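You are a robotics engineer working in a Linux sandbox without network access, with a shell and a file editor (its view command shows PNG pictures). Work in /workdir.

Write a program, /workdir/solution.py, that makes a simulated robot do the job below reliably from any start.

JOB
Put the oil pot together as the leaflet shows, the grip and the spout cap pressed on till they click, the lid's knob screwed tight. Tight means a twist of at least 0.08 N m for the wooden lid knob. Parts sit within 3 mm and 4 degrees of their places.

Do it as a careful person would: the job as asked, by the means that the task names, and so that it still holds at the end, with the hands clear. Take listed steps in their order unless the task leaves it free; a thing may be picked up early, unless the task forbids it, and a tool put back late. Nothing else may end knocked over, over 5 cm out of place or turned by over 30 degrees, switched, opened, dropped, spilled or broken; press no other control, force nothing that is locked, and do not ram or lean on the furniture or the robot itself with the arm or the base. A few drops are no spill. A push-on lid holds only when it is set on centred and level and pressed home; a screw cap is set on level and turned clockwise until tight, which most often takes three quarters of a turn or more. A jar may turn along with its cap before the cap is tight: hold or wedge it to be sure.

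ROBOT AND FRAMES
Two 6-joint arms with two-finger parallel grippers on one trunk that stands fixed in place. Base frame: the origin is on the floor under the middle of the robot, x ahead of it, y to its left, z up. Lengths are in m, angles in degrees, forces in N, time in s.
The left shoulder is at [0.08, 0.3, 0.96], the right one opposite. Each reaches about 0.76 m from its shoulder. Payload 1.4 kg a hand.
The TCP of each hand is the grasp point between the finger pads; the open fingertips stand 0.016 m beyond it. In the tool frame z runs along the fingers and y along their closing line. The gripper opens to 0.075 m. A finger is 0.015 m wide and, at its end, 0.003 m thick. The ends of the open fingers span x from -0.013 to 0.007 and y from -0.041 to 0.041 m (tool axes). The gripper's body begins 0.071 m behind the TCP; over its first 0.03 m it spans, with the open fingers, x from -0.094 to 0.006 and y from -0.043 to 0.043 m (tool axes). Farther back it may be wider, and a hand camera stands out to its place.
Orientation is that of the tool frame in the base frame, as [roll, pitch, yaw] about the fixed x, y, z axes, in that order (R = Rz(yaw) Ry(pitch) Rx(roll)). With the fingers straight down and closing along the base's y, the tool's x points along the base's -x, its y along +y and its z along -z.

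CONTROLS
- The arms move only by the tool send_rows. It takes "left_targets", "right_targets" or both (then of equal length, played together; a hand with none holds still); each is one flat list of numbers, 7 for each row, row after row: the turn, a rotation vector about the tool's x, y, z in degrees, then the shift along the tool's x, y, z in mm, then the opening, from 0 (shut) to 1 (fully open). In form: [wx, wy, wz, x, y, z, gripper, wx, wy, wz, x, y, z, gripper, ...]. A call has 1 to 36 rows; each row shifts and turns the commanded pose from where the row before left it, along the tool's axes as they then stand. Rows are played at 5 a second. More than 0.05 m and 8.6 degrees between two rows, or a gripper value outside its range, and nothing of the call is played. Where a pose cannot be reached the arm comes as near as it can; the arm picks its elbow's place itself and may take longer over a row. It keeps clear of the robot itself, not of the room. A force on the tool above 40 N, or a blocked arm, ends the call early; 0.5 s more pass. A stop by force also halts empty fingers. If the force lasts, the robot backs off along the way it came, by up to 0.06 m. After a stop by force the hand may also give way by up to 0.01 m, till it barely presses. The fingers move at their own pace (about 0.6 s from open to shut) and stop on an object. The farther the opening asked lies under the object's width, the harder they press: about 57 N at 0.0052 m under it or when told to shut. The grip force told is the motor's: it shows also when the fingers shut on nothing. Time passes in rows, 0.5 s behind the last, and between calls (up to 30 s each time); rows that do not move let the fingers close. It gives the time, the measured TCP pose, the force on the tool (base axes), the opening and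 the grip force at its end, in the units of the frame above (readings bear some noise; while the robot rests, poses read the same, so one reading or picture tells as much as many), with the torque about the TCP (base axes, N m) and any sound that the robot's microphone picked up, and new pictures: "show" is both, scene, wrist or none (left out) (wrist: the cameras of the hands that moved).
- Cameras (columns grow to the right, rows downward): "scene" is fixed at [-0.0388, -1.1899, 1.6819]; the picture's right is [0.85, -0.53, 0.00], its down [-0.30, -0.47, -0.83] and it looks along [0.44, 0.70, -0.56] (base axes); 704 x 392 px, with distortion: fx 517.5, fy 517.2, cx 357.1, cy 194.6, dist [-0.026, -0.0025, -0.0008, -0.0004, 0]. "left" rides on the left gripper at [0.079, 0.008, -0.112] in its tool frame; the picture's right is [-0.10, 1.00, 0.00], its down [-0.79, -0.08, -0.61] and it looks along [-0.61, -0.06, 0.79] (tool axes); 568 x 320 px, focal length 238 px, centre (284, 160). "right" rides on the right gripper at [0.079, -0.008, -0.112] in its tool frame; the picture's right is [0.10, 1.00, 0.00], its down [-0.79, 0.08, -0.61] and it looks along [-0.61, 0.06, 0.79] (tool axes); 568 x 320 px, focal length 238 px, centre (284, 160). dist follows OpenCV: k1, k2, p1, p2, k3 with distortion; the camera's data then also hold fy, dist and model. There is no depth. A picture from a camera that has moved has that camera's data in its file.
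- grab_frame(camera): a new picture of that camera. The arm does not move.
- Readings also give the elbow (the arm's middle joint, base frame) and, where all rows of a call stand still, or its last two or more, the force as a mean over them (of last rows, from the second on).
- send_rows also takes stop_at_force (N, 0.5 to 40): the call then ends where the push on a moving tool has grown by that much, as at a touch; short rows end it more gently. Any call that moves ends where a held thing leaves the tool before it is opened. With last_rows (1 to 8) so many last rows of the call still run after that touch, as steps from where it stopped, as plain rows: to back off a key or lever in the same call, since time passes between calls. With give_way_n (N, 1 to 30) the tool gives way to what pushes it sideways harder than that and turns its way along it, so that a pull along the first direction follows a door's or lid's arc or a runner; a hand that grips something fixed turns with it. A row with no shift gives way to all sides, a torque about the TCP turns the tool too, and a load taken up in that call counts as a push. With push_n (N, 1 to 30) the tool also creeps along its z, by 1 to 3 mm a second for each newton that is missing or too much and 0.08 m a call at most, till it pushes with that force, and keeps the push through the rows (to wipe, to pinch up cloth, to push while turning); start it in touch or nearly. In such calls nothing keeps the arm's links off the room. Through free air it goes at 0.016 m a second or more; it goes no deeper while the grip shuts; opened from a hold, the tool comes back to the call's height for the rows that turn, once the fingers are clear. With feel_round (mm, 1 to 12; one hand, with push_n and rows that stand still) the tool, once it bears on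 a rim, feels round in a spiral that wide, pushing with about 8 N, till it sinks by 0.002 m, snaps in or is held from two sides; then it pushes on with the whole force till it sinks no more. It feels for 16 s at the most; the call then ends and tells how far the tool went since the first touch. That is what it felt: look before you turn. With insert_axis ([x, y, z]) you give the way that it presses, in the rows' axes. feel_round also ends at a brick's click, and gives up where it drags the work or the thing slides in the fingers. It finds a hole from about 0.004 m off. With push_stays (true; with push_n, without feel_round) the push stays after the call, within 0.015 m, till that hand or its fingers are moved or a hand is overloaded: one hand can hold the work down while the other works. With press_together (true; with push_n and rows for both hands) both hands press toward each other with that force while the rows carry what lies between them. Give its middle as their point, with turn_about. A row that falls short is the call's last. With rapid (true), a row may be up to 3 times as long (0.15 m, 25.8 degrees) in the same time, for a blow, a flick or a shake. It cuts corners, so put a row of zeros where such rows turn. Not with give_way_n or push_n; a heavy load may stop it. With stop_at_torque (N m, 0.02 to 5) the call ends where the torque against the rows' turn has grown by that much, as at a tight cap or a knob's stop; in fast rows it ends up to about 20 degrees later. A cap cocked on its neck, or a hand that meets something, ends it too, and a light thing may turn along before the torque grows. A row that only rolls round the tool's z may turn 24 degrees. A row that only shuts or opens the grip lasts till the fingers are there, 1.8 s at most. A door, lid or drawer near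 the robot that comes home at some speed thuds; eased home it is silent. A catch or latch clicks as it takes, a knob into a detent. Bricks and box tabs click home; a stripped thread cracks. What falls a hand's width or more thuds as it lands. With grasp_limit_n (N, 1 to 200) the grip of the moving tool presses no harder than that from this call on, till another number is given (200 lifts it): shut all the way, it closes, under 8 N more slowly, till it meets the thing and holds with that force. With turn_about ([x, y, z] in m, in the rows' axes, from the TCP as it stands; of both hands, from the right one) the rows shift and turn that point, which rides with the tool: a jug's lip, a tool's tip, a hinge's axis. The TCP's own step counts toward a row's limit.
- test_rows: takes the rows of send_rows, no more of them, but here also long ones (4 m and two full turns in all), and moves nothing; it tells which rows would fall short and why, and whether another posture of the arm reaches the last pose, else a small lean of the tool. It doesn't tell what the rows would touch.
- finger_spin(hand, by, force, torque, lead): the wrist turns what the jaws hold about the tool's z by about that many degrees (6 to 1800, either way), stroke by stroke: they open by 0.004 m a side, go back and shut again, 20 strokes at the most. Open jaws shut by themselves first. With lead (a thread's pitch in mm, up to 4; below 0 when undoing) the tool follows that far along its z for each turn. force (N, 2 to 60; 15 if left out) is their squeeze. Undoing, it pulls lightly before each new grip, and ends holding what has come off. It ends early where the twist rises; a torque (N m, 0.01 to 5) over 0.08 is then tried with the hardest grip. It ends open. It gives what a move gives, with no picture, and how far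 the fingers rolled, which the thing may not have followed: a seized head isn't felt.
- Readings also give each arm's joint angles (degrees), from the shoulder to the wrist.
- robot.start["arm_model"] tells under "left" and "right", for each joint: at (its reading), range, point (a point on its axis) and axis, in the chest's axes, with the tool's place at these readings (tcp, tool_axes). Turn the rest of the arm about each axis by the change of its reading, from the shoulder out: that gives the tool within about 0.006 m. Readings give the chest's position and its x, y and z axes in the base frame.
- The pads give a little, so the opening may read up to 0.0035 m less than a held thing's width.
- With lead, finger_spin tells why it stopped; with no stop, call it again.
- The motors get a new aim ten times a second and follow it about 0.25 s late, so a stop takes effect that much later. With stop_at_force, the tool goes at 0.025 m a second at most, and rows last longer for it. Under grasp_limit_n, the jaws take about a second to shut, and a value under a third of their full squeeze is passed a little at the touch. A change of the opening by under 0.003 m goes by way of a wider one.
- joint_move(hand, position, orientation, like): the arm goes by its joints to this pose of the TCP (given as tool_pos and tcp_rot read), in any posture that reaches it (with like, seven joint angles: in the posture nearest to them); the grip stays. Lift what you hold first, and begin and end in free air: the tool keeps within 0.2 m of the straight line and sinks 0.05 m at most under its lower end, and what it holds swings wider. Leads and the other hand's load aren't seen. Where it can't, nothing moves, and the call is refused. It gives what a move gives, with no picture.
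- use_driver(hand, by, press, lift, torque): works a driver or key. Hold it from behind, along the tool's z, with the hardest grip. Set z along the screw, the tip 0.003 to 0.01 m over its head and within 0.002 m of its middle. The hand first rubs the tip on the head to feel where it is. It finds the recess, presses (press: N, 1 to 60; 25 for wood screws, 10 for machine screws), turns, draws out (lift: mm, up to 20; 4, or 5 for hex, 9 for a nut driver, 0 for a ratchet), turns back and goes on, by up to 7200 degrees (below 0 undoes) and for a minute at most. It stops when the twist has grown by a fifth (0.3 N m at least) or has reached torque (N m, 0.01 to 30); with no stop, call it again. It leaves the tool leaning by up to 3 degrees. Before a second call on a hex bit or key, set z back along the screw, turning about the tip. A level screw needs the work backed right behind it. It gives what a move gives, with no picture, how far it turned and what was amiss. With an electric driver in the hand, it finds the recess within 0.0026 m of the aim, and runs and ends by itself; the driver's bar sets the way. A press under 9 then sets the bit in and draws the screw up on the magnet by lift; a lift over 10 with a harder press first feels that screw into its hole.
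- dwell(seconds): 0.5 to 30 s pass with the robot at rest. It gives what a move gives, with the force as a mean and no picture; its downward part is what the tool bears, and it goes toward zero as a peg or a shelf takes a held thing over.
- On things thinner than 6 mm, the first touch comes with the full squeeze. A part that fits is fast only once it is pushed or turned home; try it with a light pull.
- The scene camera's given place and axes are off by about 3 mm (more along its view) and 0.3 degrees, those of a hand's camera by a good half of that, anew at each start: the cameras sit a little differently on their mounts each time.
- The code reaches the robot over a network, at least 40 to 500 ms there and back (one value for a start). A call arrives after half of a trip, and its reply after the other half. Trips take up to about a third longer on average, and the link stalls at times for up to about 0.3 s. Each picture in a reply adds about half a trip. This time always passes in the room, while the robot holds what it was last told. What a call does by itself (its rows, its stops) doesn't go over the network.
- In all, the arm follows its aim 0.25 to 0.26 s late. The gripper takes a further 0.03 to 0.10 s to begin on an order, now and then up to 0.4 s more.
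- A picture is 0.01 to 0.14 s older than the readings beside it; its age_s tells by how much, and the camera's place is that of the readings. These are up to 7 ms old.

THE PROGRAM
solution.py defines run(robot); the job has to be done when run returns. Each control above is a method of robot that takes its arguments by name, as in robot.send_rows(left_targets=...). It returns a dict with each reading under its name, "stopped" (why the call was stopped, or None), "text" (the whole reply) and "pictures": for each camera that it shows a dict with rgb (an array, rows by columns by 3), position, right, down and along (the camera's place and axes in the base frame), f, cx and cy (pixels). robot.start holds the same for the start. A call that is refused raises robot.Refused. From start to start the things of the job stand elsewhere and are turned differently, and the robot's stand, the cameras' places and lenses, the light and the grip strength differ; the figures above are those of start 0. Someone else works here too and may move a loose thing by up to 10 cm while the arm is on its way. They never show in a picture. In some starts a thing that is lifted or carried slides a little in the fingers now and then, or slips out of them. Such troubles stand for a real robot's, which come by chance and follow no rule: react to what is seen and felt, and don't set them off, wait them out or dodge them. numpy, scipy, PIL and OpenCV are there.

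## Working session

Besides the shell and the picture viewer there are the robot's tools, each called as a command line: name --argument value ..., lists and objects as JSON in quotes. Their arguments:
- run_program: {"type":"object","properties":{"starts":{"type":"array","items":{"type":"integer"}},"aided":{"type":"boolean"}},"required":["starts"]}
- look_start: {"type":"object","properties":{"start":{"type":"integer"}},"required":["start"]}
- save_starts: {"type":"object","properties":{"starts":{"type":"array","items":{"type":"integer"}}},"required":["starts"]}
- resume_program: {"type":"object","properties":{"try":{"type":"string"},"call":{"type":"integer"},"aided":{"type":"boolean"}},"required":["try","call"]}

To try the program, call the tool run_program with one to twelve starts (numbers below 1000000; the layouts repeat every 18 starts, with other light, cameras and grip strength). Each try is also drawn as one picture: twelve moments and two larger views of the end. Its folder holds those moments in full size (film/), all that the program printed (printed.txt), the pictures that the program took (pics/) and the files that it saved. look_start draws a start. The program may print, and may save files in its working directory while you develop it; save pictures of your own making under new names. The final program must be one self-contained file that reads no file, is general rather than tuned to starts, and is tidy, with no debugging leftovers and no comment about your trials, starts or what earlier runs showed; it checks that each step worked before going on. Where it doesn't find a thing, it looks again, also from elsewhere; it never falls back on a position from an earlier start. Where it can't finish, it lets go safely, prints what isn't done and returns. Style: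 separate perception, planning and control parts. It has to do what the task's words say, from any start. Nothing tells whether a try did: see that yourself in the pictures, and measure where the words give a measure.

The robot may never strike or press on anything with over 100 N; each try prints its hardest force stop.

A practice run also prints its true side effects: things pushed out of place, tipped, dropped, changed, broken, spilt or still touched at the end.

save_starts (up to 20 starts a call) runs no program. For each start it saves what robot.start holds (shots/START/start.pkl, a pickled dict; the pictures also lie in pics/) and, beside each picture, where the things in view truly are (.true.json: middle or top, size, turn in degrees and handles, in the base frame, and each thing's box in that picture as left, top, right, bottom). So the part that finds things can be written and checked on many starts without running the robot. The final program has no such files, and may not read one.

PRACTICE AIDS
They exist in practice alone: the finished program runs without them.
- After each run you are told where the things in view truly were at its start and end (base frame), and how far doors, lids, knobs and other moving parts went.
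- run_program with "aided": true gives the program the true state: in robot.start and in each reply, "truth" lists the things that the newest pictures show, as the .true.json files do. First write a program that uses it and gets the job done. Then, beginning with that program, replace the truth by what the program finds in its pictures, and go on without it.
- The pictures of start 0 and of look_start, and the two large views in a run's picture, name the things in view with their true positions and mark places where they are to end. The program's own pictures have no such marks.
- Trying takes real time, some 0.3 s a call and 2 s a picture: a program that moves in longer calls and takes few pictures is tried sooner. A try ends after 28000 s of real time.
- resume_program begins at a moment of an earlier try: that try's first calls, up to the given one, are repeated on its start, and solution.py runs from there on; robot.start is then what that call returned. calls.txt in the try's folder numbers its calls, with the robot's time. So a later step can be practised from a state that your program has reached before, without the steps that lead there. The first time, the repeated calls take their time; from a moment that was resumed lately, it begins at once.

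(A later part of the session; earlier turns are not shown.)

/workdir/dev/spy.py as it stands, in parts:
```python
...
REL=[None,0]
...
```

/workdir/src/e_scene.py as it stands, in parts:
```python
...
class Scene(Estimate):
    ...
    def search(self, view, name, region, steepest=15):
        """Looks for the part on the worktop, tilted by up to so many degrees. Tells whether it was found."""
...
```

```bash
cd /workdir && cat src/i_job.py; cat dev/spy.py; cat mk.sh
```

```text
# ======================================================================================
# Control: the job
# ======================================================================================

class Job:
    """The steps of the leaflet. Each step's method does one move and tells whether the step is then done."""

    ATTEMPTS = 16

    def __init__(self, robot):
        self.troubles = (Setback, robot.Refused)
        self.scene = Scene({hand: Chain(robot.start, hand) for hand in HANDS})
        self.scene.note(robot.start)
        self.arms = {hand: Arm(robot, self.scene, hand) for hand in HANDS}
        self.lookout = Lookout(robot, self.scene, self.arms)
        self.slides = []  # the parts that have been shifted where they sit
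        self.screwed = 0.0  # how far the knob has turned freely

    # Taking

    def check_unmoved(self, name, before, verdicts):
        """Gives up the move unless the part is still about where it was."""
        scene = self.scene
        step = pose_to_step(inverse(before) @ scene.pose(name)) * [1, 1, 1, 0.05, 0.05, 0.05]
        if scene.stack_verdict(name, verdicts) is False or length(step) > 0.012 or scene.root(name) in scene.unsure:
            scene.doubt(name)
            raise Setback(f"the {name} is not where it was")

    def reach_round(self, name, stop, carry):
        """Brings the open fingers round the part, looking at it on the way. Gives the arm."""
        if carry.hand is None:
            raise Setback(f"neither hand can get at the {name}")
        scene, arm = self.scene, self.arms[carry.hand]
        self.lookout.park(other_hand(arm.hand))
        arm.travel(raised(stop.pose @ carry.pick, stop.rise), stop.opening)
        overlap = apply(stop.pose, SHAPES[name].skin())[:, 2].max() - apply(stop.pose @ carry.pick, TIP_CORNERS)[:, 2].min()
        clear = min(overlap + 0.012, stop.rise)
        for heights in ([clear], [clear, 0.012]):
            self.check_unmoved(name, stop.pose, self.lookout.look(arm.hand))
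            tool = scene.pose(name) @ carry.pick
            arm.follow([raised(tool, height) for height in heights], stride=0.012)
        if arm.sink(tool) > 2 * MM:  # a finger has met something beside the part
            arm.ease()
            arm.settle(raised(tool, 0.009), attempts=4)
            arm.set_fingers(PINCHES[name].width + 2 * TIGHT_PLAY)
            arm.sink(tool)
        arm.ease()
        arm.settle(tool, 1.2 * MM, 2 * MM, 4)
        if length(arm.error(tool)[:3]) > 5 * MM:
            scene.doubt(name)
            raise Setback(f"the fingers do not get round the {name}")
        return arm

    def grasp(self, name, stop, carry):
        """Shuts the fingers on the part. Gives the arm, and the part's pose in the hand as the pads square it."""
        arm = self.reach_round(name, stop, carry)
        arm.pinch(name)
        error = pose_to_step(inverse(arm.pose) @ self.scene.pose(name) @ carry.pick)
        return arm, step_to_pose(error * [1, 0, 1, 0, 1, 0]) @ inverse(carry.pick)

    def take(self, name):
        stop, carry = plan_taking(self.scene, name)
        arm, hold = self.grasp(name, stop, carry)
        self.scene.pick_up(name, arm.hand, hold)
        arm.rise(stop.rise)
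        self.lookout.look(arm.hand)

    # Putting

    def approach(self, name, stop):
        """Carries the held part to over the stop. Gives the turn that it has there about its own axis."""
        arm = self.arms[self.scene.carrier[name]]
        tool = stop.best((arm.hand, 0))[1]
        self.lookout.park(other_hand(arm.hand))
        arm.travel(raised(stop.pose @ tool, stop.rise))
        self.scene.slacken(name)
        return upright((0, 0, 0), yaw_of(tool @ self.scene.local[name]))

    def put_down(self, name, pose):
        """Sets the held part on the board."""
        scene, arm = self.scene, self.arms[self.scene.carrier[name]]
        if pose is None:
            raise Setback(f"the {name} cannot be put down as it is held")
        spin = self.approach(name, Stop(scene, name, pose, LIFT, RELEASE, holding(scene, name)))
        self.lookout.look(arm.hand)
        tool = pose @ spin @ inverse(scene.local[name])
        arm.follow([raised(tool, 0.012)], stride=0.012)
        if arm.sink(raised(tool, -MM)) > 7 * MM:
            raise Setback(f"something is under the {name}")
        scene.leave_on_board(name)
        arm.release(name, LIFT)
        self.lookout.look(arm.hand)

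    def line_up(self, name, stop):
        """Holds the part just over its seat. Gives the tool's pose with the part home, and the cameras that watch."""
        scene, arm, seat = self.scene, self.arms[self.scene.carrier[name]], SEATS[name]
        pot = scene.pose("pot")
        spin = self.approach(name, stop)
        scene.loosen("pot", spread(1, 0, 0, 0.5))
        self.check_unmoved("pot", pot, self.lookout.look(arm.hand))
        cameras = self.lookout.watch(arm.hand, raised(seat_pose(scene, name), seat.depth)[:3, 3])
        for watching in (cameras[1:], cameras):
            for camera in watching:
                self.lookout.look(camera)
            self.check_unmoved("pot", pot, {})
            tool = seat_pose(scene, name) @ spin @ inverse(scene.local[name])
            if length(arm.error(raised(tool, seat.depth + 0.008))[:3]) > 0.012:
                arm.follow([raised(tool, seat.depth + 0.010)], stride=0.012)
            arm.settle(raised(tool, seat.depth + 0.006), 0.8 * MM, 2.5 * MM)
            scene.slacken(name, 0.3)
        return tool, cameras

    def press_on(self, arm, name, tool):
        """Slides the part onto its post, and presses harder and harder till it clicks."""
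        if arm.sink(raised(tool, -4 * MM)) > 0.012 and not arm.clicked:
            raise Setback(f"the {name} does not go on")
        touching, point = arm.reading.pose, self.scene.pose(name)[:3, 3]
        for force in (3, 4.5, 6, 7.5, 9, 11, 14, 18, 24):
            if not arm.clicked and arm.error(tool)[2] < (3 + force / 2) * MM:  # any deeper, the pot is tipping
                arm.move([arm.pressing(touching, point, force)], stride=0.01)
        if not arm.clicked:
            raise Setback(f"the {name} did not click")

    def lower_in(self, arm, name, tool):
        """Lowers the part into its seat, or as far as there is room to open the fingers."""
        space, opening = Space(self.scene, arm.hand, [name]), PINCHES[name].width + 2 * RELEASE
        heights = np.arange(22 if name == "cartridge" else 0) * MM
        short = max((height for height in heights if space.gap(raised(tool, height), opening) < 2 * MM), default=0)
        tool = raised(tool, 0.8 * MM if name in LOOSE else short)  # pressing would push what has play aside
        if arm.sink(tool) > SEATS[name].proud:
            raise Setback(f"the {name} does not go in")
        if name in LOOSE:
            arm.settle(tool, attempts=4)

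    def put_on(self, name, stop):
        scene, arm = self.scene, self.arms[self.scene.carrier[name]]
        tool, cameras = self.line_up(name, stop)
        (self.press_on if name in CLICKING else self.lower_in)(arm, name, tool)
        scene.leave_on_pot(name)
        arm.release(name, max(SEATS[name].depth + arm.error(tool)[2], 0.03))
        if not any([self.lookout.look(camera).get(name) for camera in cameras] + [arm.clicked]):
            if not self.lookout.inspect(name):
                scene.lose(name)

    def is_seated(self, name):
        scene = self.scene
        if scene.root(name) != "pot":
            return False
        if name in CLICKING:
            return any(arm.clicked for arm in self.arms.values())
        return (scene.local[name][2, 3] - SEATS[name].foot[2] < SEATS[name].proud
                and tilt_of(scene.local[name]) < (8 if name == "knob" else 3.5) * DEG)

    # Shifting

    def slide(self, name, goal):
        """Shifts and turns the part where it sits, by taking its handle to the goal (pot's axes).

        Tells whether a hand could get at the handle.
        """
        scene, handle = self.scene, HANDLES[name]
        stop = Stop(scene, handle, scene.pose(handle), 0.05 if handle == "grip" else 0.03, PINCHES[handle].play)
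        carry = plan_carry(handle, stop, stop)
        if carry.hand is None:
            return False
        self.slides.append(name)
        arm, hold = self.grasp(handle, stop, carry)
        try:
            tool = scene.pose("pot") @ goal @ inverse(hold)
            arm.nudge(0.9 * arm.error(tool), stride=0.004)
            arm.settle(tool, (3 if name == "pot" else 0.6) * MM)
        finally:
            scene.leave_shifted(name, arm.pose @ hold)
            arm.release(handle, stop.rise)
        return True

    def draw_in(self):
        """Draws a pot that stands far off a little nearer, once."""
        goal = None if "pot" in self.slides else plan_drawing(self.scene)
        if goal is not None and self.slide("pot", goal):
            self.scene.doubt("pot")
            self.lookout.locate("pot")

    # Screwing

    def stroke(self, arm, middle, angle, force, pace, **options):
        """Grips the knob anew and turns it, pressing the lid down so that it holds still. Tells whether it stopped."""
        scene = self.scene
        axis = seat_pose(scene, "knob")[:3, 3]
        start = turned(shifted(middle, axis + UP * 2 * MM), axis, angle / 2)
        back = wrapped(yaw_of(arm.pose @ inverse(start)))
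        arm.set_fingers(PINCHES["knob"].width + 2 * PINCHES["knob"].play)
        arm.follow([turned(start, axis, turn) for turn in np.linspace(back, 0, int(abs(back) / (7.5 * DEG)) + 2)[1:]], rest=1)
        arm.settle(start, 1.2 * MM, 2 * MM, 3)
        arm.pinch("knob")
        scene.stir()
        scene.loosen("pot", spread(0.4, 0, 0, 0.4))
        self.lookout.look(arm.hand)
        axis = scene.pose("knob")[:3, 3]
        inward = np.clip(2 * (scene.pose("pot")[:3, 3] - axis), -5 * MM, 5 * MM) * [1, 1, 0]
        return arm.twist(axis, angle, inward, force, pace, **options)

    def screw(self):
        """Turns the knob till it is snug, and gives it the last twist. Tells whether it is tight."""
        scene = self.scene
        hand, middle, sweep = plan_strokes(scene)
        if hand is None:
            raise Setback("neither hand can turn the knob")
        stop = Stop(scene, "knob", scene.pose("knob"), 0.03, PINCHES["knob"].play)
        arm = self.reach_round("knob", stop, Carry(0, hand, inverse(stop.pose) @ shifted(middle, stop.pose[:3, 3])))
        try:
            for _ in range(round(1440 * DEG / sweep)):
                if not self.stroke(arm, middle, sweep, 7, 5 * DEG, stop_at_torque=0.05):
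                    self.screwed += sweep
                elif self.screwed > 180 * DEG:  # a knob that stops sooner is cocked rather than snug
                    self.stroke(arm, middle, 26 * DEG, 13, 2 * DEG)
                    if self.stroke(arm, middle, 20 * DEG, 13, 1.5 * DEG, stop_at_torque=TIGHT_TWIST):
                        return True
            return False
        finally:
            scene.stir()
            scene.loosen("pot", spread(1.5, 0, 0, 1.5))
            arm.release("knob", stop.rise)

    # The steps

    def mount(self, name):
        scene = self.scene
        self.lookout.locate("pot")
        self.lookout.locate(name)
        if self.is_seated(name):
            return name != "strainer" or self.square_up(0.7, "strainer")
        if scene.carrier[name] not in HANDS:
            self.draw_in()
            self.take(name)
        holds = holding(scene, name)
        stop = seat_stop(scene, name, holds)
        if plan_carry(name, stop, stop).hand:
            self.put_on(name, stop)
        else:
            self.put_down(name, plan_relay(scene, name, None, holds)[1])
        return False

    def tighten(self):
        if not self.mount("knob"):
            return False
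        self.draw_in()
        return self.screw()

    def square_up(self, share, *names):
        """Straightens a part that is off by over this share of what the job allows; each time the share grows."""
        scene = self.scene
        self.lookout.locate("pot")
        self.lookout.inspect_top()
        for name in names:
            off = scene.offset(name) > min(share + 0.1 * self.slides.count(name), 1)
            if off and self.slide(name, plan_straightening(scene, name)):
                return False
        return all(scene.offset(name) < 1 for name in names)

    def withdraw(self):
        """Sets down what is still held, and takes the hands clear."""
        for hand in HANDS:
            name = self.scene.held_by(hand)
            if name:
                self.put_down(name, plan_aside(self.scene, name))
        for hand in HANDS:
            self.lookout.park(hand)
        return True

    def recover(self):
        """After a setback: notes what has slipped out of the fingers, and backs the hands off."""
        for arm in self.arms.values():
            name = self.scene.held_by(arm.hand)
            self.scene.mishaps[arm.hand].append(arm.reading.joints)
            with contextlib.suppress(*self.troubles):
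                if name in CLICKING and arm.clicked:
                    self.scene.leave_on_pot(name)
                    arm.release(name, SEATS[name].depth)
                elif name and not arm.holds(name):
                    self.scene.lose(name)
                arm.back_off()

    def attempt(self, step):
        """Repeats the step, recovering from setbacks, till it is done. Tells whether it is."""
        for arm in self.arms.values():
            arm.clicked = False
            self.scene.mishaps[arm.hand].clear()
        for _ in range(self.ATTEMPTS):
            try:
                if step():
                    return True
            except self.troubles as trouble:
                print(f"Setback: {trouble}.")
                self.recover()
        return False

    def run(self):
        steps = [("find the parts", self.lookout.survey)]
        steps += [(f"put the {name} on", functools.partial(self.mount, name)) for name in SEATS]
        steps += [("screw the knob tight", self.tighten),
                  ("set the strainer and the lid straight", functools.partial(self.square_up, 0.55, "strainer", "lid"))]
        while steps and self.attempt(steps[0][1]):
            print(f"Done: {steps.pop(0)[0]}.")
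        if not self.attempt(self.withdraw):
            steps.append(("take the hands clear", None))
        print("Not done: " + "; ".join(text for text, _ in steps) + "." if steps else "The oil pot is put together.")


def run(robot):
    Job(robot).run()


import pickle, os, time, traceback
np.set_printoptions(suppress=True,linewidth=220,precision=1)
U=spread(1,1,1,1)
TN={'pot':'oil pot','cup':'filter cup','lid':'oil pot lid','strainer':'mesh strainer','cartridge':'charcoal cartridge','grip':'wooden grip','knob':'wooden lid knob','cap':'spout cap'}
MID={'pot':[7,0,50],'strainer':[0,-13.5,12.3],'cup':[0,0,39],'lid':[0,0,17.4],'cartridge':[0,0,21],'grip':[0,0,33],'knob':[0,0,13],'cap':[0,0,9]}
TRACE=[None]; T0=time.time()
def say(*a):
    if TRACE[0] is None: TRACE[0]=open('trace.txt','w')
    print(f'[{SPY.n} {SPY.t:.0f}s {time.time()-T0:.0f}r]',*a,file=TRACE[0],flush=True)
class Spy:
    def __init__(s): s.n=0; s.log=[]; s.truth={}; s.pics=[]; s.last=None; s.t=0; s.quiet=0; s.viewn=[]
    def see(s,r):
        for th in r.get('truth') or []: s.truth[th['name']]=th
    def __getattr__(s,k):
        f=getattr(s.robot,k)
        if k in('start','Refused'): return f
        def call(**kw):
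            r=f(**kw); s.n+=1; s.see(r); s.last=r
            s.log.append(dict(r,call=k,args=kw,n=s.n))
            odd=[l for l in r['text'].split('\n') if l.strip() and not l.startswith(('time_s','left_','right_','chest','truth','stops so far','head pan','left joints allow','right joints allow'))]
            if k!='grab_frame' and (r['stopped'] or (odd and 'show' not in kw) or 'heard' in r['text']): say('  TEXT',{a:b for a,b in kw.items() if 'targets' not in a},' | '.join(odd)[:400])
            if r.get('time_s'): s.t=r['time_s']
            return r
        return call
SPY=Spy()
def tdiff(scene,n):
    th=SPY.truth.get(TN[n])
    if th is None or n not in scene.local: return ''
    T=scene.pose(n); return f"err{(apply(T,np.array(MID[n])*MM)-th['centre'])*1000} tilt {tilt_of(T)/DEG:.1f}/{th['tilt']}"+(f" yaw {wrapped(yaw_of(T)-th['yaw']*DEG)/DEG:.1f}" if n in('pot','strainer') else '')
def tpose(n):
    th=SPY.truth.get(TN[n]); return th and upright(th['centre'],th['yaw']*DEG)@frame(-np.array(MID[n])*MM)
def tmis(n):
    if tpose(n) is None or tpose('pot') is None: return ''
    m=pose_to_step(inverse(tpose('pot')@frame(foot_on_pot(n)))@tpose(n))/U
    return f"TRUE{m[:3]} t{SPY.truth[TN[n]]['tilt']}"+(f" y{m[5]:.0f}" if n=='strainer' else '')
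def wrap(cls,name,after=None,before=None):
    f=getattr(cls,name)
    def g(self,*a,**k):
        if before: before(self,*a,**k)
        r=f(self,*a,**k)
        if after: after(self,r,*a,**k)
        return r
    setattr(cls,name,g)
NOTES=[]; LAST={}
_cs=colour_share
def colour_share(*a): LAST['col']=_cs(*a); return LAST['col']
_ip=is_plain
def is_plain(*a): LAST['plain']=np.array(a[:2],float); return _ip(*a)
wrap(Scene,'fit',lambda self,r,*a:LAST.update(fit=r))
wrap(Scene,'sightings',lambda self,r,*a:LAST.update(sight=r))
def _b(self,*a): self.surprise=-1
def _a(self,r,view,name,*a):
    f=LAST['fit']
    if f and not SPY.quiet: NOTES.append(f"{name[:4]}{'+' if r else '?' if r is None else '-'}%.2f/%d/%.1f/%.1f/%.0f"%(f.share,f.count,*LAST['col'],self.surprise))
wrap(Scene,'confirm',_a,_b)
wrap(Scene,'add_view',lambda self,r,*a:SPY.viewn.append(SPY.n))
def keep(self,view):
    st=self.setting(view); i=self.views.index(view)
    SPY.pics.append(dict(n=SPY.viewn[i],i=i,cam=view.camera,P={n:self.in_view(view,n)[0] for n in self.local},arms=(st[0][0].planes,st[0][0].first,st[0][1])))
def _a(self,r,view):
    say('look',self.views.index(view),view.camera,' '.join(NOTES).replace('0.','.')); NOTES.clear(); keep(self,view)
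wrap(Scene,'study',_a)
wrap(Scene,'search',lambda self,r,view,name,*a:(LAST.get('sight') or a[1:]==(180,)) and say('  search',self.views.index(view),name,r,[(round(float(s),2),(p[:2,3]*1000).round().tolist(),round(tilt_of(p)/DEG)) for s,p in LAST.get('sight',[])[:2]],tdiff(self,name)),lambda *a:LAST.pop('sight',0))
wrap(Scene,'find_turn',lambda self,r,name,v:say('  turn',name,r,len(v),LAST['plain'],tdiff(self,name)))
def _b(self,name,v): SPY.quiet=1; LAST['plain']=None
def _a(self,r,name,v): SPY.quiet=0; say('  lie',name,r,len(v),LAST['plain'],tdiff(self,name))
wrap(Scene,'find_lie',_a,_b)
wrap(Scene,'lose',None,lambda self,name:say('LOST',name,self.pose(name)[:3,3]*1000,'by',self.carrier[name]))
wrap(Arm,'settle',lambda self,r,goal,*a,**k:say('  settle',self.hand,self.error(goal)/U))
wrap(Arm,'set_fingers',lambda self,r,o,**k:say('  fingers',self.hand,round(o*1000,1),'->',round(self.reading.opening*1000,1),SPY.last[self.hand+'_gripper_force']))
wrap(Arm,'travel',lambda self,r,goal,*a:say('  travel',self.hand,goal[:3,3]*1000,'q',(self.reading.joints/DEG).round(),'err',self.error(goal)/U))
wrap(Arm,'back_off',lambda self,r:say('  backoff',self.hand,self.pose[:3,3]*1000))
SINK=[]
def _st(self): return '%.1f,%.1f,%.1f L%.0f F%.0f'%(*(-self.error(SINK[0])[:3]*1000),self.lag[2]*1000,self.reading.force[2])
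wrap(Arm,'move',lambda self,r,*a,**k:SINK and SINK.append(_st(self)))
def _a(self,r,*a,**k): say('  sink',round(r*1000,1),' | '.join(SINK[1:][-9:])); del SINK[1:]
def _b(self,goal,*a,**k): SINK[:]=[goal]
wrap(Arm,'sink',_a,_b)
wrap(Job,'press_on',lambda self,*a:say('  press',' | '.join(SINK[1:])))
def stack(sc,*names):
    for n in names: n in sc.local and say('   SITS',n,sc.misfit(n)/U,tmis(n))
wrap(Job,'take',lambda self,r,name:say('took',name,self.scene.carrier[name],'lean',round(180-tilt_of(self.scene.local[name])/DEG),tdiff(self.scene,name)))
wrap(Job,'line_up',lambda self,r,name,stop:say('lined',name,tdiff(self.scene,name),'pot',tdiff(self.scene,'pot'),r[1]))
wrap(Job,'put_on',lambda self,r,name,stop:(say('PUT',name,'pot',SPY.truth.get(TN['pot'],{}).get('centre'),SPY.truth.get(TN['pot'],{}).get('yaw')),stack(self.scene,name)))
wrap(Job,'put_down',lambda self,r,name,pose:say('PUTDOWN',name,pose[:3,3]*1000,tdiff(self.scene,name)))
wrap(Job,'slide',lambda self,r,name,g:say('SLID',name,self.scene.pose(name)[:3,3]*1000),lambda self,name,g:(checkpoint(self,'slide'),say('SLIDE',name,self.scene.pose(name)[:3,3]*1000)))
wrap(Lookout,'inspect_top',lambda self,r:stack(self.scene,'strainer'))
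wrap(Lookout,'inspect',lambda self,r,name,*a:(say('inspected',name,len(r)),stack(self.scene,*[n for n in('cup','strainer','lid',name)[:3+(name not in LOOSE)] if self.scene.root(n)=='pot'])))
wrap(Lookout,'seek',lambda self,r,name:say('found',name,tdiff(self.scene,name)),lambda self,name:say('SEEK',name))
REL=[None,0]
def _rel():
    t=SPY.truth
    if TN['knob'] not in t or TN['lid'] not in t: return ''
    rel=t[TN['knob']]['yaw']-t[TN['lid']]['yaw']
    if REL[0] is not None: REL[1]+=wrapped((rel-REL[0]+40)*DEG)/DEG-40
    REL[0]=rel; return f"REL {REL[1]:.0f} lidyaw {t[TN['lid']]['yaw']} knobz {t[TN['knob']]['foot_top_z'][0]-t[TN['lid']]['foot_top_z'][0]:.3f} t{t[TN['knob']]['tilt']}"
wrap(Arm,'twist',lambda self,r,axis,angle,shift,*a,**k:say('  twist',round(angle/DEG),'stop',r,'shift',shift[:2]*1000),lambda self,axis,*a,**k:say('  before',_rel(),'lid',self.scene.misfit('lid')[:2]*1000,tmis('lid'),'str',tmis('strainer'),'cup',tmis('cup'),'inhand',apply(inverse(self.pose),axis)*1000))
wrap(Job,'recover',lambda self,r:checkpoint(self,'rec'),lambda self:say('SETBACK',traceback.format_exc().strip().split('\n')[-1][:200]))
OPS=[]; DEPTH=[0]
def record(name):
    f=getattr(Scene,name)
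    def g(self,*a):
        if not DEPTH[0]:
            b=[('view',self.views.index(x)) if isinstance(x,View) else ('views',[self.views.index(v) for v in x]) if isinstance(x,list) else ('reply',SPY.n) if isinstance(x,dict) else x for x in a]
            OPS.append((name,b,SPY.n,dict(self.unsure)))
        DEPTH[0]+=1
        try: return f(self,*a)
        finally: DEPTH[0]-=1
    setattr(Scene,name,g)
for _n in 'note add_view find_board study search_missing make_sure search search_seat pick_up slacken loosen place leave_on_board stir lose disbelieve leave_on_pot leave_shifted doubt find_turn'.split():
    if hasattr(Scene,_n): record(_n)
SK=('mean','covariance','local','carrier','board','unsure','doubts','dropped','mishaps')
def checkpoint(job,tag):
    sc=job.scene
    pickle.dump(dict(n=SPY.n,start={k:v for k,v in job.first.items() if k!='pictures'},scene={k:getattr(sc,k) for k in SK},readings={h:tuple(sc.readings[h]) for h in HANDS},arms={h:(a.aim,a.opening) for h,a in job.arms.items()},step=job.step,slides=job.slides,screwed=job.screwed,truth=SPY.truth),open(f'ck_{SPY.n}.pkl','wb')); say('CHECKPOINT',tag)
def restore(job,ck):
    for k,v in ck['scene'].items(): setattr(job.scene,k,v)
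    for h,a in job.arms.items(): a.aim,a.opening=ck['arms'][h]
    job.scene.readings={h:Reading(*ck['readings'][h]) for h in HANDS}
    job.scene.unsure={n:0 for n in job.scene.unsure}; job.slides=ck['slides']; job.screwed=ck['screwed']; job.first=ck['start']; SPY.n=ck['n']; SPY.truth.update(ck['truth']); job.skip=ck['step']
_attempt=Job.attempt
def attempt(self,step):
    self.step+=1
    if self.step<self.skip: return True
    if self.step==1: [say(n,tdiff(self.scene,n)) for n in SHAPES]
    if self.step: checkpoint(self,f'step {self.step}')
    return _attempt(self,step)
Job.attempt=attempt
def run(robot):
    SPY.robot=robot; SPY.see(robot.start); SPY.log.append(dict(robot.start,call='start',n=0))
    if robot.start.get('time_s',1)>0:
        ck=pickle.load(open(open('/workdir/dev/resume.txt').read().strip(),'rb')); SPY.start=ck['start']; job=Job(SPY); restore(job,ck); SPY.log[0]['ck']=ck
    else:
        job=Job(SPY); job.first=robot.start; job.skip=0
    job.step=-1; SPY.job=job
    try:
        job.run(); SPY.grab_frame(camera='scene'); say('END'); stack(job.scene,*SEATS); say(_rel())
    except Exception: traceback.print_exc(); say(traceback.format_exc())
    pickle.dump((SPY.log,SPY.pics),open('spy.pkl','wb')); pickle.dump(OPS,open('ops.pkl','wb'))
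#!/bin/sh
cd /workdir; cat src/[a-z]_*.py > solution.py; for f in "$@"; do cat dev/$f.py >> solution.py; done; python -m py_compile solution.py
```

```bash
cd /workdir && ls; ls tries 2>/dev/null | tail -30; ls runs 2>/dev/null | tail -30; free -m; df -h . | tail -1
```

```text
__pycache__
dev
mk.sh
mont.py
pics
runs
shots
solution.py
src
src_old1
src_old2
src_old3
start0
006_start4
007_start1
007_start3
007_start7
008_start1
009_start1
009_start11
009_start4
010_start1
011_start1
012_start1
013_start1
014_start1
015_start1
017_start0
017_start10
017_start11
017_start3
018_start10
018_start11
018_start13
018_start14
018_start16
018_start17
018_start2
018_start3
018_start4
018_start5
018_start6
018_start7
               total        used        free      shared  buff/cache   available
Mem:            3984         314        3723          13         141        3670
Swap:              0           0           0
/dev/vda        252G  3.7G   78G   5% /
```

```bash
cd /workdir && grep -n "strainer\|SLID\|SETBACK\|before\|CHECK\|lid" runs/018_start10/trace.txt | grep -v "look\|TEXT\|search" | cut -c1-230 | sed -n 1,90p
```

```text
29:[17 45s 73r]   lie lid True 4 [90.  0.] err[ 0.   1.1 -0. ] tilt 8.5/9
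32:[17 45s 79r]   turn strainer False 4 [6.1 4.1] err[-3.5 -0.6  0.3] tilt 0.1/0 yaw -16.0
37:[17 45s 79r] strainer err[-3.5 -0.6  0.3] tilt 0.1/0 yaw -16.0
41:[17 45s 79r] lid err[ 0.   1.1 -0. ] tilt 8.5/9
42:[17 45s 79r] CHECKPOINT step 1
68:[58 117s 192r] CHECKPOINT step 2
77:[63 132s 210r] CHECKPOINT slide
78:[63 132s 210r] SLIDE pot [578.8 -65.7 788.1]
88:[79 163s 250r] SLID pot [555.6 -64.9 788.1]
141:[147 308s 487r] CHECKPOINT step 3
152:[162 337s 526r] SETBACK <run_path>.Setback: stopped in row 13 (left hand): the held thing left the tool; the commanded pose is now the measured one
156:[162 337s 526r] CHECKPOINT rec
174:[174 376s 584r] SETBACK <run_path>.Setback: the cup is not where it was
177:[174 376s 584r] CHECKPOINT rec
208:[216 443s 684r] CHECKPOINT step 4
233:[260 514s 802r] CHECKPOINT step 5
234:[260 514s 804r]   turn strainer False 7 [17.2 11.6] err[-5.5  3.   0.3] tilt 0.1/0 yaw -16.0
238:[263 527s 820r]   turn strainer False 7 [12.3 10.5] err[-5.4  3.   0.3] tilt 0.1/0 yaw -16.0
241:[265 533s 828r]   turn strainer False 7 [14.3  8.9] err[-5.6  3.   0.3] tilt 0.1/0 yaw -16.0
244:[267 542s 841r]   turn strainer True 7 [28.5  9.3] err[-1.4  3.7  0.3] tilt 0.1/0 yaw 2.0
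252:[280 564s 868r] took strainer right lean 45 err[-1.7  3.   0.6] tilt 1.4/1 yaw 0.5
261:[288 584s 909r] lined strainer err[-1.8  4.8  0.1] tilt 0.6/0 yaw 1.0 pot err[-2.   3.8  0. ] tilt 0.1/0 yaw -0.3 ['right', 'left']
267:[299 595s 929r] PUT strainer pot [0.564, -0.058, 0.838] 113.0
268:[299 595s 929r]    SITS strainer [-0.1 -0.7  0.5  0.5  0.   0.2] TRUE[ 0.1 -0.8  0.1] t0 y-1
276:[306 616s 955r] inspected strainer 2
278:[306 616s 955r]    SITS strainer [ 0.4 -1.2  0.1  0.1 -0.   0.2] TRUE[ 0.1 -0.8  0.1] t0 y-1
279:[306 616s 955r]    SITS strainer [ 0.4 -1.2  0.1  0.1 -0.   0.2] TRUE[ 0.1 -0.8  0.1] t0 y-1
280:[306 616s 955r] CHECKPOINT step 6
289:[319 644s 989r] took lid left lean 50 err[-2.2  4.7  0.6] tilt 8.7/9
298:[336 669s 1034r] lined lid err[-3.1  4.9 -1. ] tilt 0.3/0 pot err[-2.6  3.8  0. ] tilt 0.1/0 yaw -0.4 ['left', 'right']
304:[344 678s 1046r] PUT lid pot [0.564, -0.058, 0.838] 113.0
305:[344 678s 1046r]    SITS lid [-0.3  1.   0.7 -0.2  0.2 -0. ] TRUE[-0.6 -0.   0.2] t0
306:[344 678s 1046r] CHECKPOINT step 7
332:[377 735s 1132r] CHECKPOINT step 8
343:[391 758s 1156r]   before REL 0 lidyaw 14.0 knobz 0.028 t0 lid [-0.5 -1.9] TRUE[ 0.8 -1.7  1.2] t0 str TRUE[ 0.1 -0.8  0.1] t0 y-1 cup TRUE[-0.6 -0.  -0. ] t0 inhand [10.8  0.2 21.6]
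349:[401 781s 1199r]   before REL -94 lidyaw 13.0 knobz 0.028 t0 lid [-0.7 -2.1] TRUE[-0.5 -2.3  0.2] t0 str TRUE[-0.3 -1.8  0.1] t0 y-1 cup TRUE[ 0.3 -0.4 -0. ] t0 inhand [10.4  0.2 22. ]
355:[410 800s 1243r]   before REL -189 lidyaw 13.0 knobz 0.028 t0 lid [ 1.  -1.6] TRUE[ 0.8 -1.7  1.2] t0 str TRUE[ 1.  -1.2  0.1] t0 y-1 cup TRUE[ 0.3 -0.4 -0. ] t0 inhand [ 8.1 -0.5 21. ]
361:[418 820s 1288r]   before REL -281 lidyaw 11.0 knobz 0.027 t0 lid [ 0.6 -2.7] TRUE[ 0.4 -2.6  0.2] t0 str TRUE[ 0.8 -2.2  0.1] t0 y-2 cup TRUE[-0.1 -1.3 -0. ] t0 inhand [11.5  0.1 22.9]
367:[428 841s 1333r]   before REL -376 lidyaw 11.0 knobz 0.027 t0 lid [ 0.5 -2.3] TRUE[ 0.8 -1.7  1.2] t0 str TRUE[ 0.8 -2.2  0.1] t0 y-2 cup TRUE[ 0.3 -0.4 -0. ] t0 inhand [ 8.5 -0.1 21.1]
373:[436 860s 1379r]   before REL -469 lidyaw 10.0 knobz 0.027 t0 lid [ 1.7 -3.3] TRUE[ 1.4 -3.   1.2] t0 str TRUE[ 1.2 -1.2  0.1] t0 y-2 cup TRUE[ 0.3 -0.4 -0. ] t0 inhand [10.9  0.2 24.7]
379:[444 880s 1424r]   before REL -561 lidyaw 7.0 knobz 0.027 t0 lid [ 1.5 -3.6] TRUE[ 1.4 -3.   0.2] t0 str TRUE[ 1.3 -2.2  0.1] t0 y-4 cup TRUE[-0.1 -1.3 -0. ] t0 inhand [11.9  0.1 23.6]
385:[452 900s 1475r]   before REL -655 lidyaw 7.0 knobz 0.026 t0 lid [ 1.2 -3.2] TRUE[ 1.4 -3.   1.2] t0 str TRUE[ 0.9 -3.1  0.1] t0 y-4 cup TRUE[-0.1 -1.3 -0. ] t0 inhand [10.5 -0.3 22.1]
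391:[460 919s 1524r]   before REL -747 lidyaw 5.0 knobz 0.026 t0 lid [ 1.4 -3.6] TRUE[ 1.9 -4.4  1.2] t0 str TRUE[ 0.9 -3.1  0.1] t0 y-4 cup TRUE[-0.1 -1.3 -0. ] t0 inhand [ 8.3 -0.3 23. ]
397:[468 939s 1580r]   before REL -841 lidyaw 4.0 knobz 0.026 t0 lid [ 1.2 -3.3] TRUE[ 2.3 -3.4  1.2] t0 str TRUE[ 0.9 -3.1  0.1] t0 y-4 cup TRUE[-0.1 -1.3 -0. ] t0 inhand [10.1  0.2 23. ]
403:[476 959s 1640r]   before REL -934 lidyaw 3.0 knobz 0.026 t0 lid [ 0.6 -2.4] TRUE[ 0.4 -2.6  1.2] t0 str TRUE[ 0.9 -3.1  0.1] t0 y-4 cup TRUE[-0.5 -2.3 -0. ] t0 inhand [11.5  0.5 22.4]
409:[484 978s 1691r]   before REL -1027 lidyaw 2.0 knobz 0.025 t0 lid [ 3.  -2.4] TRUE[ 2.7 -2.5  1.2] t0 str TRUE[ 1.7 -1.3  0.1] t0 y-4 cup TRUE[-0.1 -1.3 -0. ] t0 inhand [12.   0.3 24.7]
416:[492 991s 1728r]   before REL -1059 lidyaw 2.0 knobz 0.025 t0 lid [ 1.3 -2. ] TRUE[ 1.8 -2.1  1.2] t0 str TRUE[ 1.3 -2.2  0.1] t0 y-4 cup TRUE[-0.1 -1.3 -0. ] t0 inhand [11.2  0.  24.8]
422:[500 1006s 1765r]   before REL -1080 lidyaw -1.0 knobz 0.025 t0 lid [ 1.9 -4.3] TRUE[ 2.  -4.4  0.2] t0 str TRUE[ 1.7 -3.3  0.1] t0 y-6 cup TRUE[ 0.9 -1.8  0. ] t0 inhand [ 8.4 -0.  26.8]
426:[504 1013s 1780r] CHECKPOINT step 9
436:[513 1037s 1800r] inspected lid 4
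438:[513 1037s 1800r]    SITS strainer [ 0.9 -2.8  0.2 -0.2  0.  -0.3] TRUE[ 0.7 -2.9  0.1] t0 y-6
439:[513 1037s 1800r]    SITS lid [ 1.8 -4.3  0.4 -0.2  0.  -0.3] TRUE[ 0.7 -5.   0.2] t0
440:[513 1037s 1801r]   turn strainer False 4 [13.2 10.4] err[-3.   5.3  0.2] tilt 0.3/0 yaw 5.9
441:[513 1037s 1801r] SETBACK <run_path>.Setback: the top of the pot cannot be made out
444:[514 1039s 1802r] CHECKPOINT rec
455:[524 1071s 1826r] inspected lid 4
457:[524 1071s 1826r]    SITS strainer [ 1.  -2.8  0.1 -0.2  0.1 -0.1] TRUE[ 0.7 -2.9  0.1] t0 y-6
458:[524 1071s 1826r]    SITS lid [ 1.9 -4.4  0.4 -0.3  0.1 -0.1] TRUE[ 0.7 -5.   0.2] t0
459:[524 1071s 1827r]   turn strainer True 4 [17.2  5.2] err[-2.6  4.2  0.1] tilt 0.3/0 yaw 0.2
460:[524 1071s 1827r]    SITS strainer [ 1.  -2.8  0.1 -0.2  0.1 -6.1] TRUE[ 0.7 -2.9  0.1] t0 y-6
461:[524 1071s 1827r] CHECKPOINT slide
462:[524 1071s 1827r] SLIDE strainer [568.5 -57.6 887.8]
463:[524 1071s 1827r] SLID strainer [568.5 -57.6 887.8]
464:[524 1071s 1827r] CHECKPOINT slide
465:[524 1071s 1827r] SLIDE lid [569.7 -56.4 906.9]
475:[539 1100s 1856r] SLID lid [566.3 -59.2 906.4]
485:[548 1124s 1874r] inspected lid 4
487:[548 1124s 1874r]    SITS strainer [ 1.  -2.1  0.2 -0.2  0.1 -6.2] TRUE[ 1.1 -2.   0.1] t0 y-6
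488:[548 1124s 1874r]    SITS lid [ 1.4  0.   0.5 -0.1  0.1 -5.8] TRUE[ 0.3 -0.5  0.2] t0
489:[548 1124s 1875r]   turn strainer True 4 [20.1  4.6] err[-2.5  4.   0.2] tilt 0.3/0 yaw 0.7
490:[548 1124s 1875r]    SITS strainer [ 1.  -2.1  0.2 -0.2  0.1 -5.4] TRUE[ 1.1 -2.   0.1] t0 y-6
491:[548 1124s 1875r] CHECKPOINT slide
492:[548 1124s 1875r] SLIDE strainer [567.6 -57.9 887.8]
493:[548 1124s 1875r] SLID strainer [567.6 -57.9 887.8]
504:[558 1159s 1899r] inspected lid 4
506:[558 1159s 1899r]    SITS strainer [ 1.  -2.1  0.1 -0.2  0.1 -5.7] TRUE[ 1.1 -2.   0.1] t0 y-6
507:[558 1159s 1899r]    SITS lid [ 1.5  0.1  0.5 -0.1  0.1 -5.3] TRUE[ 0.3 -0.5  0.2] t0
508:[558 1159s 1900r]   turn strainer True 4 [20.4  4.3] err[-2.5  4.2  0.1] tilt 0.4/0 yaw 1.2
509:[558 1159s 1900r]    SITS strainer [ 1.  -2.1  0.1 -0.2  0.1 -4.9] TRUE[ 1.1 -2.   0.1] t0 y-6
510:[558 1159s 1900r] CHECKPOINT slide
511:[558 1159s 1900r] SLIDE strainer [567.7 -57.9 887.7]
512:[558 1159s 1900r] SLID strainer [567.7 -57.9 887.7]
523:[568 1193s 1924r] inspected lid 4
525:[568 1193s 1924r]    SITS strainer [ 1.  -2.1  0.  -0.3  0.2 -4.8] TRUE[ 1.1 -2.   0.1] t0 y-6
526:[568 1193s 1924r]    SITS lid [ 1.5  0.1  0.5 -0.1  0.1 -4.4] TRUE[ 0.3 -0.5  0.2] t0
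527:[568 1193s 1925r]   turn strainer True 4 [19.7  4.5] err[-2.4  4.   0. ] tilt 0.4/0 yaw 0.7
528:[568 1193s 1925r]    SITS strainer [ 1.  -2.1  0.  -0.3  0.2 -5.5] TRUE[ 1.1 -2.   0.1] t0 y-6
529:[568 1193s 1925r] CHECKPOINT slide
530:[568 1193s 1925r] SLIDE strainer [567.7 -57.9 887.6]
531:[568 1193s 1925r] SLID strainer [567.7 -57.9 887.6]
```

```bash
cd /workdir && for s in 2 3 4 7 10 11 13 14 16 17; do echo "== $s: $(grep -A1 'PUT strainer' runs/018_start$s/trace.txt | grep SITS | sed 's/.*TRUE//' | tr '\n' ' ')"; grep "  before" runs/018_start$s/trace.txt | python -c "
import sys,re
L=[l for l in sys.stdin]
print('  REL',[re.search(r'REL (\S+)',l).group(1) for l in L][-4:])
print('  lidyaw',[int(float(re.search(r'lidyaw (\S+)',l).group(1))) for l in L])
print('  stryaw',[int(float(re.search(r' y(-?\d+)',l).group(1))) for l in L])
import numpy as np
print('  lidoff',[round(float(np.hypot(*map(float,re.search(r'TRUE\[(.*?)\]',l).group(1).split()[:2]))),1) for l in L])
"; grep -A8 "END" runs/018_start$s/trace.txt | grep "strainer\|lid " | sed 's/.*SITS//'; grep -c "SLID strainer" runs/018_start$s/trace.txt; done
```

```text
== 2: [-1.1  0.1  0.1] t0 y0 
  REL ['-928', '-1043', '-1062', '-1079']
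  lidyaw [-75, -79, -81, -86, -89, -93, -97, -99, -101, -104, -105, -111]
  stryaw [0, 0, 0, -3, -4, -4, -5, -6, -6, -7, -7, -9]
  lidoff [1.4, 2.9, 2.9, 1.5, 3.0, 2.1, 2.6, 2.6, 3.0, 3.0, 2.5, 2.6]
 strainer [ 0.   0.3  0.   0.1 -0.3  0.7] TRUE[-0.2  0.3  0.1] t0 y1
 lid [-0.1  1.   0.3  0.1 -0.3  0.7] TRUE[-0.9  1.4  0.2] t0
1
== 3: [1.  2.1 0.1] t0 y1 
  REL ['-938', '-1032', '-1061', '-1080']
  lidyaw [-121, -121, -122, -123, -122, -123, -123, -124, -125, -126, -128, -129, -128, -133]
  stryaw [1, 1, 1, 1, 1, 1, 1, 1, 1, 0, 1, 0, 1, 1]
  lidoff [1.6, 1.6, 2.3, 2.3, 1.9, 3.2, 2.9, 2.9, 3.9, 2.9, 3.8, 4.8, 5.9, 5.9]
 strainer [ 3.   0.6  0.4  0.  -0.1  2.4] TRUE[1.9 0.3 0.1] t0 y3
 lid [ 0.8 -0.1  0.7 -0.1 -0.   2.5] TRUE[ 0.9 -0.3  0.2] t0
2
== 4: [0.2 2.5 0.1] t0 y-1 
  REL ['-945', '-1050', '-1080', '-1080']
  lidyaw [167, 164, 162, 160, 157, 154, 150, 147, 145, 145, 144, 141, 117]
  stryaw [-1, -1, -1, -2, -2, -3, -5, -6, -6, -7, -6, -7, -13]
  lidoff [3.0, 3.2, 2.8, 4.1, 3.6, 2.8, 2.8, 2.2, 2.0, 2.2, 2.9, 2.3, 3.7]
 strainer [-1.7  1.7  0.3  0.2  0.2  0.6] TRUE[-1.3  2.4  0.1] t0 y2
 lid [-0.3  1.5  0.8  0.2  0.3  0.5] TRUE[-0.   0.9  0.2] t0
1
== 7: [0.4 1.5 0.1] t0 y1 
  REL ['-922', '-1040', '-1060', '-1080']
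  lidyaw [-78, -80, -83, -88, -92, -95, -97, -100, -101, -103, -102, -106]
  stryaw [1, 1, 0, -2, -3, -3, -3, -5, -5, -5, -5, -5]
  lidoff [1.5, 1.5, 2.1, 2.1, 2.3, 3.0, 3.0, 3.2, 3.2, 3.0, 2.3, 1.9]
 strainer [-0.5  0.4  0.1  0.4  0.   1.4] TRUE[-1.5  0.1  0.1] t0 y2
 lid [-1.2  1.1  0.6  0.5  0.1  1.4] TRUE[-1.2  0.7  0.2] t0
1
== 10: [ 0.1 -0.8  0.1] t0 y-1 
  REL ['-934', '-1027', '-1059', '-1080']
  lidyaw [14, 13, 13, 11, 11, 10, 7, 7, 5, 4, 3, 2, 2, -1]
  stryaw [-1, -1, -1, -2, -2, -2, -4, -4, -4, -4, -4, -4, -4, -6]
  lidoff [1.9, 2.4, 1.9, 2.6, 1.9, 3.3, 3.3, 3.3, 4.8, 4.1, 2.6, 3.7, 2.8, 4.8]
 strainer [ 1.  -2.2 -0.1 -0.4  0.3 -5.4] TRUE[ 1.1 -2.   0.1] t0 y-6
 lid [ 1.6 -0.   0.4 -0.1  0.1 -5.1] TRUE[ 0.3 -0.5  0.2] t0
15
== 11: [1.4 0.2 0.1] t0 y0 
  REL ['-932', '-1027', '-1057', '-1080']
  lidyaw [-116, -119, -123, -125, -129, -133, -136, -136, -136, -136, -137, -137, -137, -138]
  stryaw [0, -1, -4, -4, -6, -8, -9, -9, -9, -9, -9, -8, -6, -7]
  lidoff [3.3, 3.4, 4.3, 4.0, 4.7, 4.7, 4.4, 5.1, 5.1, 4.2, 4.2, 4.2, 5.2, 4.8]
 strainer [-1.7 -0.7  0.2  0.3  0.1  1.2] TRUE[-0.3  0.5  0.1] t0 y0
 lid [-1.6 -1.   0.7  0.3  0.1  0.9] TRUE[-1.2  0.1  0.2] t0
1
== 13: [1.4 0.2 0.1] t0 y0 
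  REL ['-929', '-1032', '-1065', '-1080']
  lidyaw [26, 23, 21, 17, 13, 10, 8, 7, 4, 1, -3, -6, -7]
  stryaw [1, -2, -2, -3, -4, -5, -5, -5, -6, -7, -9, -9, -9]
  lidoff [2.6, 2.5, 2.5, 2.1, 2.1, 1.1, 2.5, 3.4, 1.7, 2.6, 3.1, 3.2, 4.9]
 strainer [-1.2 -0.2  0.2  0.3  0.1  0.9] TRUE[0.2 0.9 0.1] t0 y1
 lid [-1.2  0.   0.7  0.3  0.   0.9] TRUE[-1.2  0.3  0.2] t0
1
== 14: [-0.1  0.   0.1] t0 y3 
  REL ['-916', '-1017', '-1063', '-1080']
  lidyaw [112, 107, 103, 100, 96, 90, 85, 80, 75, 70, 65, 65, 60]
  stryaw [3, 1, -1, -3, -5, -7, -9, -12, -14, -16, -19, -18, -19]
  lidoff [3.3, 4.7, 4.7, 5.2, 4.7, 4.7, 4.7, 4.7, 4.7, 4.7, 5.6, 4.2, 5.2]
 strainer [-1.7  0.1  0.6  0.3  0.1  0.8] TRUE[-2.5 -0.8  0.1] t0 y1
 lid [-0.9 -0.1  1.2  0.3 -0.   1.1] TRUE[-1.2 -0.4  0.2] t0
1
== 16: [-1.  -1.1  0.1] t0 y0 
  REL ['-925', '-1016', '-1063', '-1079']
  lidyaw [-118, -119, -120, -121, -124, -125, -128, -130, -132, -135, -138, -140, -140, -147]
  stryaw [1, 0, -1, -1, -1, -1, -2, -3, -4, -5, -6, -6, -6, -8]
  lidoff [1.2, 1.8, 1.2, 2.0, 3.0, 2.0, 4.0, 4.3, 3.0, 4.3, 4.0, 5.0, 4.5, 4.4]
 strainer [-0.8  0.  -0.1  0.4  0.2  1.8] TRUE[-0.8 -0.4  0.1] t0 y1
 lid [ 0.2 -1.9  0.3  0.2  0.1  1.8] TRUE[ 0.1 -1.7  0.2] t0
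1
== 17: [-1.7 -0.8  0.1] t0 y1 
  REL ['-836', '-956', '-1066', '-1079']
  lidyaw [114, 114, 114, 114, 114, 115, 116, 117, 118, 117, 107]
  stryaw [1, 1, 1, 1, 1, 1, 1, 0, 0, 0, -1]
  lidoff [1.2, 2.1, 2.1, 3.1, 4.0, 4.0, 5.0, 6.0, 6.0, 4.0, 2.1]
 strainer [-0.2  0.2  0.1  0.1 -0.2  0.8] TRUE[-0.8  1.1  0.1] t0 y2
 lid [-0.3  1.   0.3  0.1 -0.3  0.8] TRUE[-0.1  1.6  0.2] t0
1
```

```bash
cd /workdir; awk '/step 2/{f=1} f' runs/018_start6/trace.txt | grep -v "look\|travel" | cut -c1-420 | sed -n 14,36p
```

```text
[78 155s 226r] found pot err[-0.5  0.6 -0. ] tilt 0.1/0 yaw -0.9
[78 155s 227r]   turn pot True 1 [34.7  2. ] err[-0.5  0.3 -0. ] tilt 0.1/0 yaw 2.1
[87 171s 244r]   sink -1.1 -0.1,1.4,7.9 L2 F3 | -0.1,1.0,4.2 L2 F1 | 0.3,0.8,2.8 L3 F1 | -0.7,-0.1,-1.1 L1 F1
[87 171s 244r]   settle right [ 0.7  0.1  1.1  0.1 -0.3  0.2]
[88 173s 247r]   fingers right 0.0 -> 21.1 33.4
[90 177s 256r] took cap right lean 40 err[-0.   0.4 -0.3] tilt 0.8/0
[96 192s 281r]   settle right [ 0.2  0.4 -0.4  0.1 -0.2 -0.1]
[98 194s 286r]   settle right [ 0.3  0.  -0.3  0.2 -0.4 -0.1]
[98 194s 286r] lined cap err[-0.1  2.2  0.3] tilt 0.5/0 pot err[-1.   0.9 -0.1] tilt 0.1/0 yaw 0.6 ['right', 'left']
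[106 201s 301r]   sink 4.4 0.6,0.2,16.0 L1 F0 | 0.6,-0.1,8.2 L-1 F0 | 0.6,-0.1,5.6 L0 F-2 | 0.9,0.7,5.2 L3 F1 | 1.0,0.6,5.1 L5 F3 | 1.0,0.1,4.6 L7 F0 | 0.8,1.3,4.6 L10 F2 | 1.6,0.8,4.4 L13 F5
[115 209s 322r]   TEXT {} stopped in row 4 (right hand): the arm was blocked (hand on something outside); the commanded pose is now the measured one
[115 211s 322r] SETBACK <run_path>.Setback: stopped in row 4 (right hand): the arm was blocked (hand on something outside); the commanded pose is now the measured one
[115 211s 322r]   backoff left [ 446.7   59.8 1012. ]
[116 213s 326r]   backoff right [595.5 -34.5 894.5]
[116 213s 326r] CHECKPOINT rec
[123 230s 358r]   settle right [ 2.6  1.5  5.2  0.7 -0.9  0. ]
[125 232s 362r]   settle right [ 4.1 -0.8  5.8  0.6 -1.1  0.2]
[125 232s 362r] lined cap err[-0.8  0.9  0.1] tilt 1.3/0 pot err[-2.8  2.4 -0.1] tilt 0.1/0 yaw -8.5 ['right', 'left']
[130 236s 372r]   sink 12.6 -0.2,0.3,14.8 L-8 F2 | 1.1,0.7,14.4 L-3 F3 | 3.0,1.2,13.2 L2 F5 | 1.8,0.9,13.0 L8 F1 | 2.1,1.0,12.6 L14 F3
[130 236s 372r] SETBACK <run_path>.Setback: the cap does not go on
[131 237s 373r]   backoff left [ 470.1   99.7 1009.3]
[133 240s 378r]   backoff right [587.6 -48.9 902.8]
[133 240s 378r] CHECKPOINT rec
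```

```bash
cd /workdir && for s in 2 3 4 7 10 11 13 14 16 17; do echo "== $s"; grep -B3 "  press" runs/018_start$s/trace.txt | grep "press\|sink" | sed 's/\[[0-9]* [0-9]*s [0-9]*r\]//' | awk -F'|' '/sink/{print "  sink..", $NF; next} {print}' | cut -c1-260; done
```

```text
== 2
  sink..  0.5,0.1,2.2 L14 F4
   press 
  sink..  1.0,-0.5,3.5 L13 F8
   press 1.0,-0.5,4.1 L8 F2 | 1.0,-0.3,3.9 L12 F4 | 0.9,-0.3,3.6 L15 F5 | 1.1,0.0,3.5 L18 F7 | 0.8,0.3,2.1 L21 F8
== 3
  sink..  0.6,-0.1,3.5 L13 F7
   press 
  sink..  0.5,0.4,4.6 L14 F8
   press 0.1,0.4,4.8 L11 F-1 | 0.1,-0.1,4.4 L16 F2 | 0.2,-0.5,4.0 L20 F6 | -0.1,0.1,4.2 L26 F9 | -0.7,0.4,2.8 L29 F10
== 4
  sink..  0.5,0.1,3.4 L13 F9
   press 
  sink..  0.9,-0.1,4.4 L15 F4
   press 0.2,0.1,4.4 L13 F3 | 0.1,0.0,4.2 L20 F6 | 0.5,0.6,3.8 L26 F7 | 1.2,0.7,3.4 L32 F8 | 2.7,1.2,2.0 L36 F9 | 3.9,1.4,0.7 L43 F9
== 7
  sink..  1.0,-1.3,2.8 L13 F2
   press 
  sink..  3.6,-0.8,2.3 L14 F3
   press 3.4,-1.1,2.6 L15 F4 | 3.2,-1.2,1.0 L20 F5
== 10
  sink..  1.0,0.4,3.3 L14 F2
   press 
  sink..  2.4,-0.0,3.7 L13 F3
   press 2.4,-0.5,3.6 L19 F3 | 2.2,-0.1,3.0 L28 F4 | 2.3,-0.6,2.5 L37 F6 | 3.3,-0.5,2.0 L46 F8 | 3.4,-0.1,0.8 L53 F7
== 11
  sink..  0.2,0.6,3.4 L13 F5
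   press 
  sink..  0.4,-0.3,4.1 L12 F4
   press 0.2,-0.5,4.2 L14 F5 | -0.0,-0.5,3.4 L20 F4 | -0.1,-0.6,2.9 L27 F3 | -0.3,0.1,1.2 L32 F5
== 13
  sink..  0.9,-0.2,3.6 L12 F5
   press 
  sink..  0.8,-0.4,4.5 L14 F5
   press 0.7,-0.4,4.4 L16 F5 | 0.4,-0.9,4.0 L23 F7 | 0.5,-0.2,3.2 L30 F8 | 0.1,-0.9,3.1 L38 F9 | -0.5,-0.8,1.7 L44 F10
== 14
  sink..  2.4,0.6,3.1 L13 F7
   press 
  sink..  0.8,0.8,4.4 L14 F4
   press 0.4,0.5,4.6 L18 F3 | 0.7,0.1,4.1 L27 F4 | 1.1,0.2,3.5 L35 F3 | 2.0,1.2,2.9 L43 F10 | 2.7,2.3,2.0 L50 F9 | 3.7,6.2,-0.9 L59 F8 | 5.9,7.7,-3.7 L72 F10
== 16
  sink..  0.8,0.1,4.5 L12 F4
   press 0.8,0.6,3.7 L19 F4
  sink..  0.4,-0.1,3.9 L13 F5
   press -0.3,-0.1,3.9 L12 F0 | -0.1,-1.1,4.1 L19 F8 | -0.5,-1.0,3.2 L24 F5 | -0.5,-0.7,2.9 L29 F8 | -0.8,-0.1,1.6 L34 F8
== 17
  sink..  1.4,-0.7,2.7 L13 F8
   press 
  sink..  0.5,-0.1,4.0 L13 F6
   press 0.7,0.2,4.5 L13 F3 | 0.8,0.4,3.8 L18 F4 | 0.5,0.2,3.8 L24 F6 | 0.5,0.7,2.6 L28 F10
```

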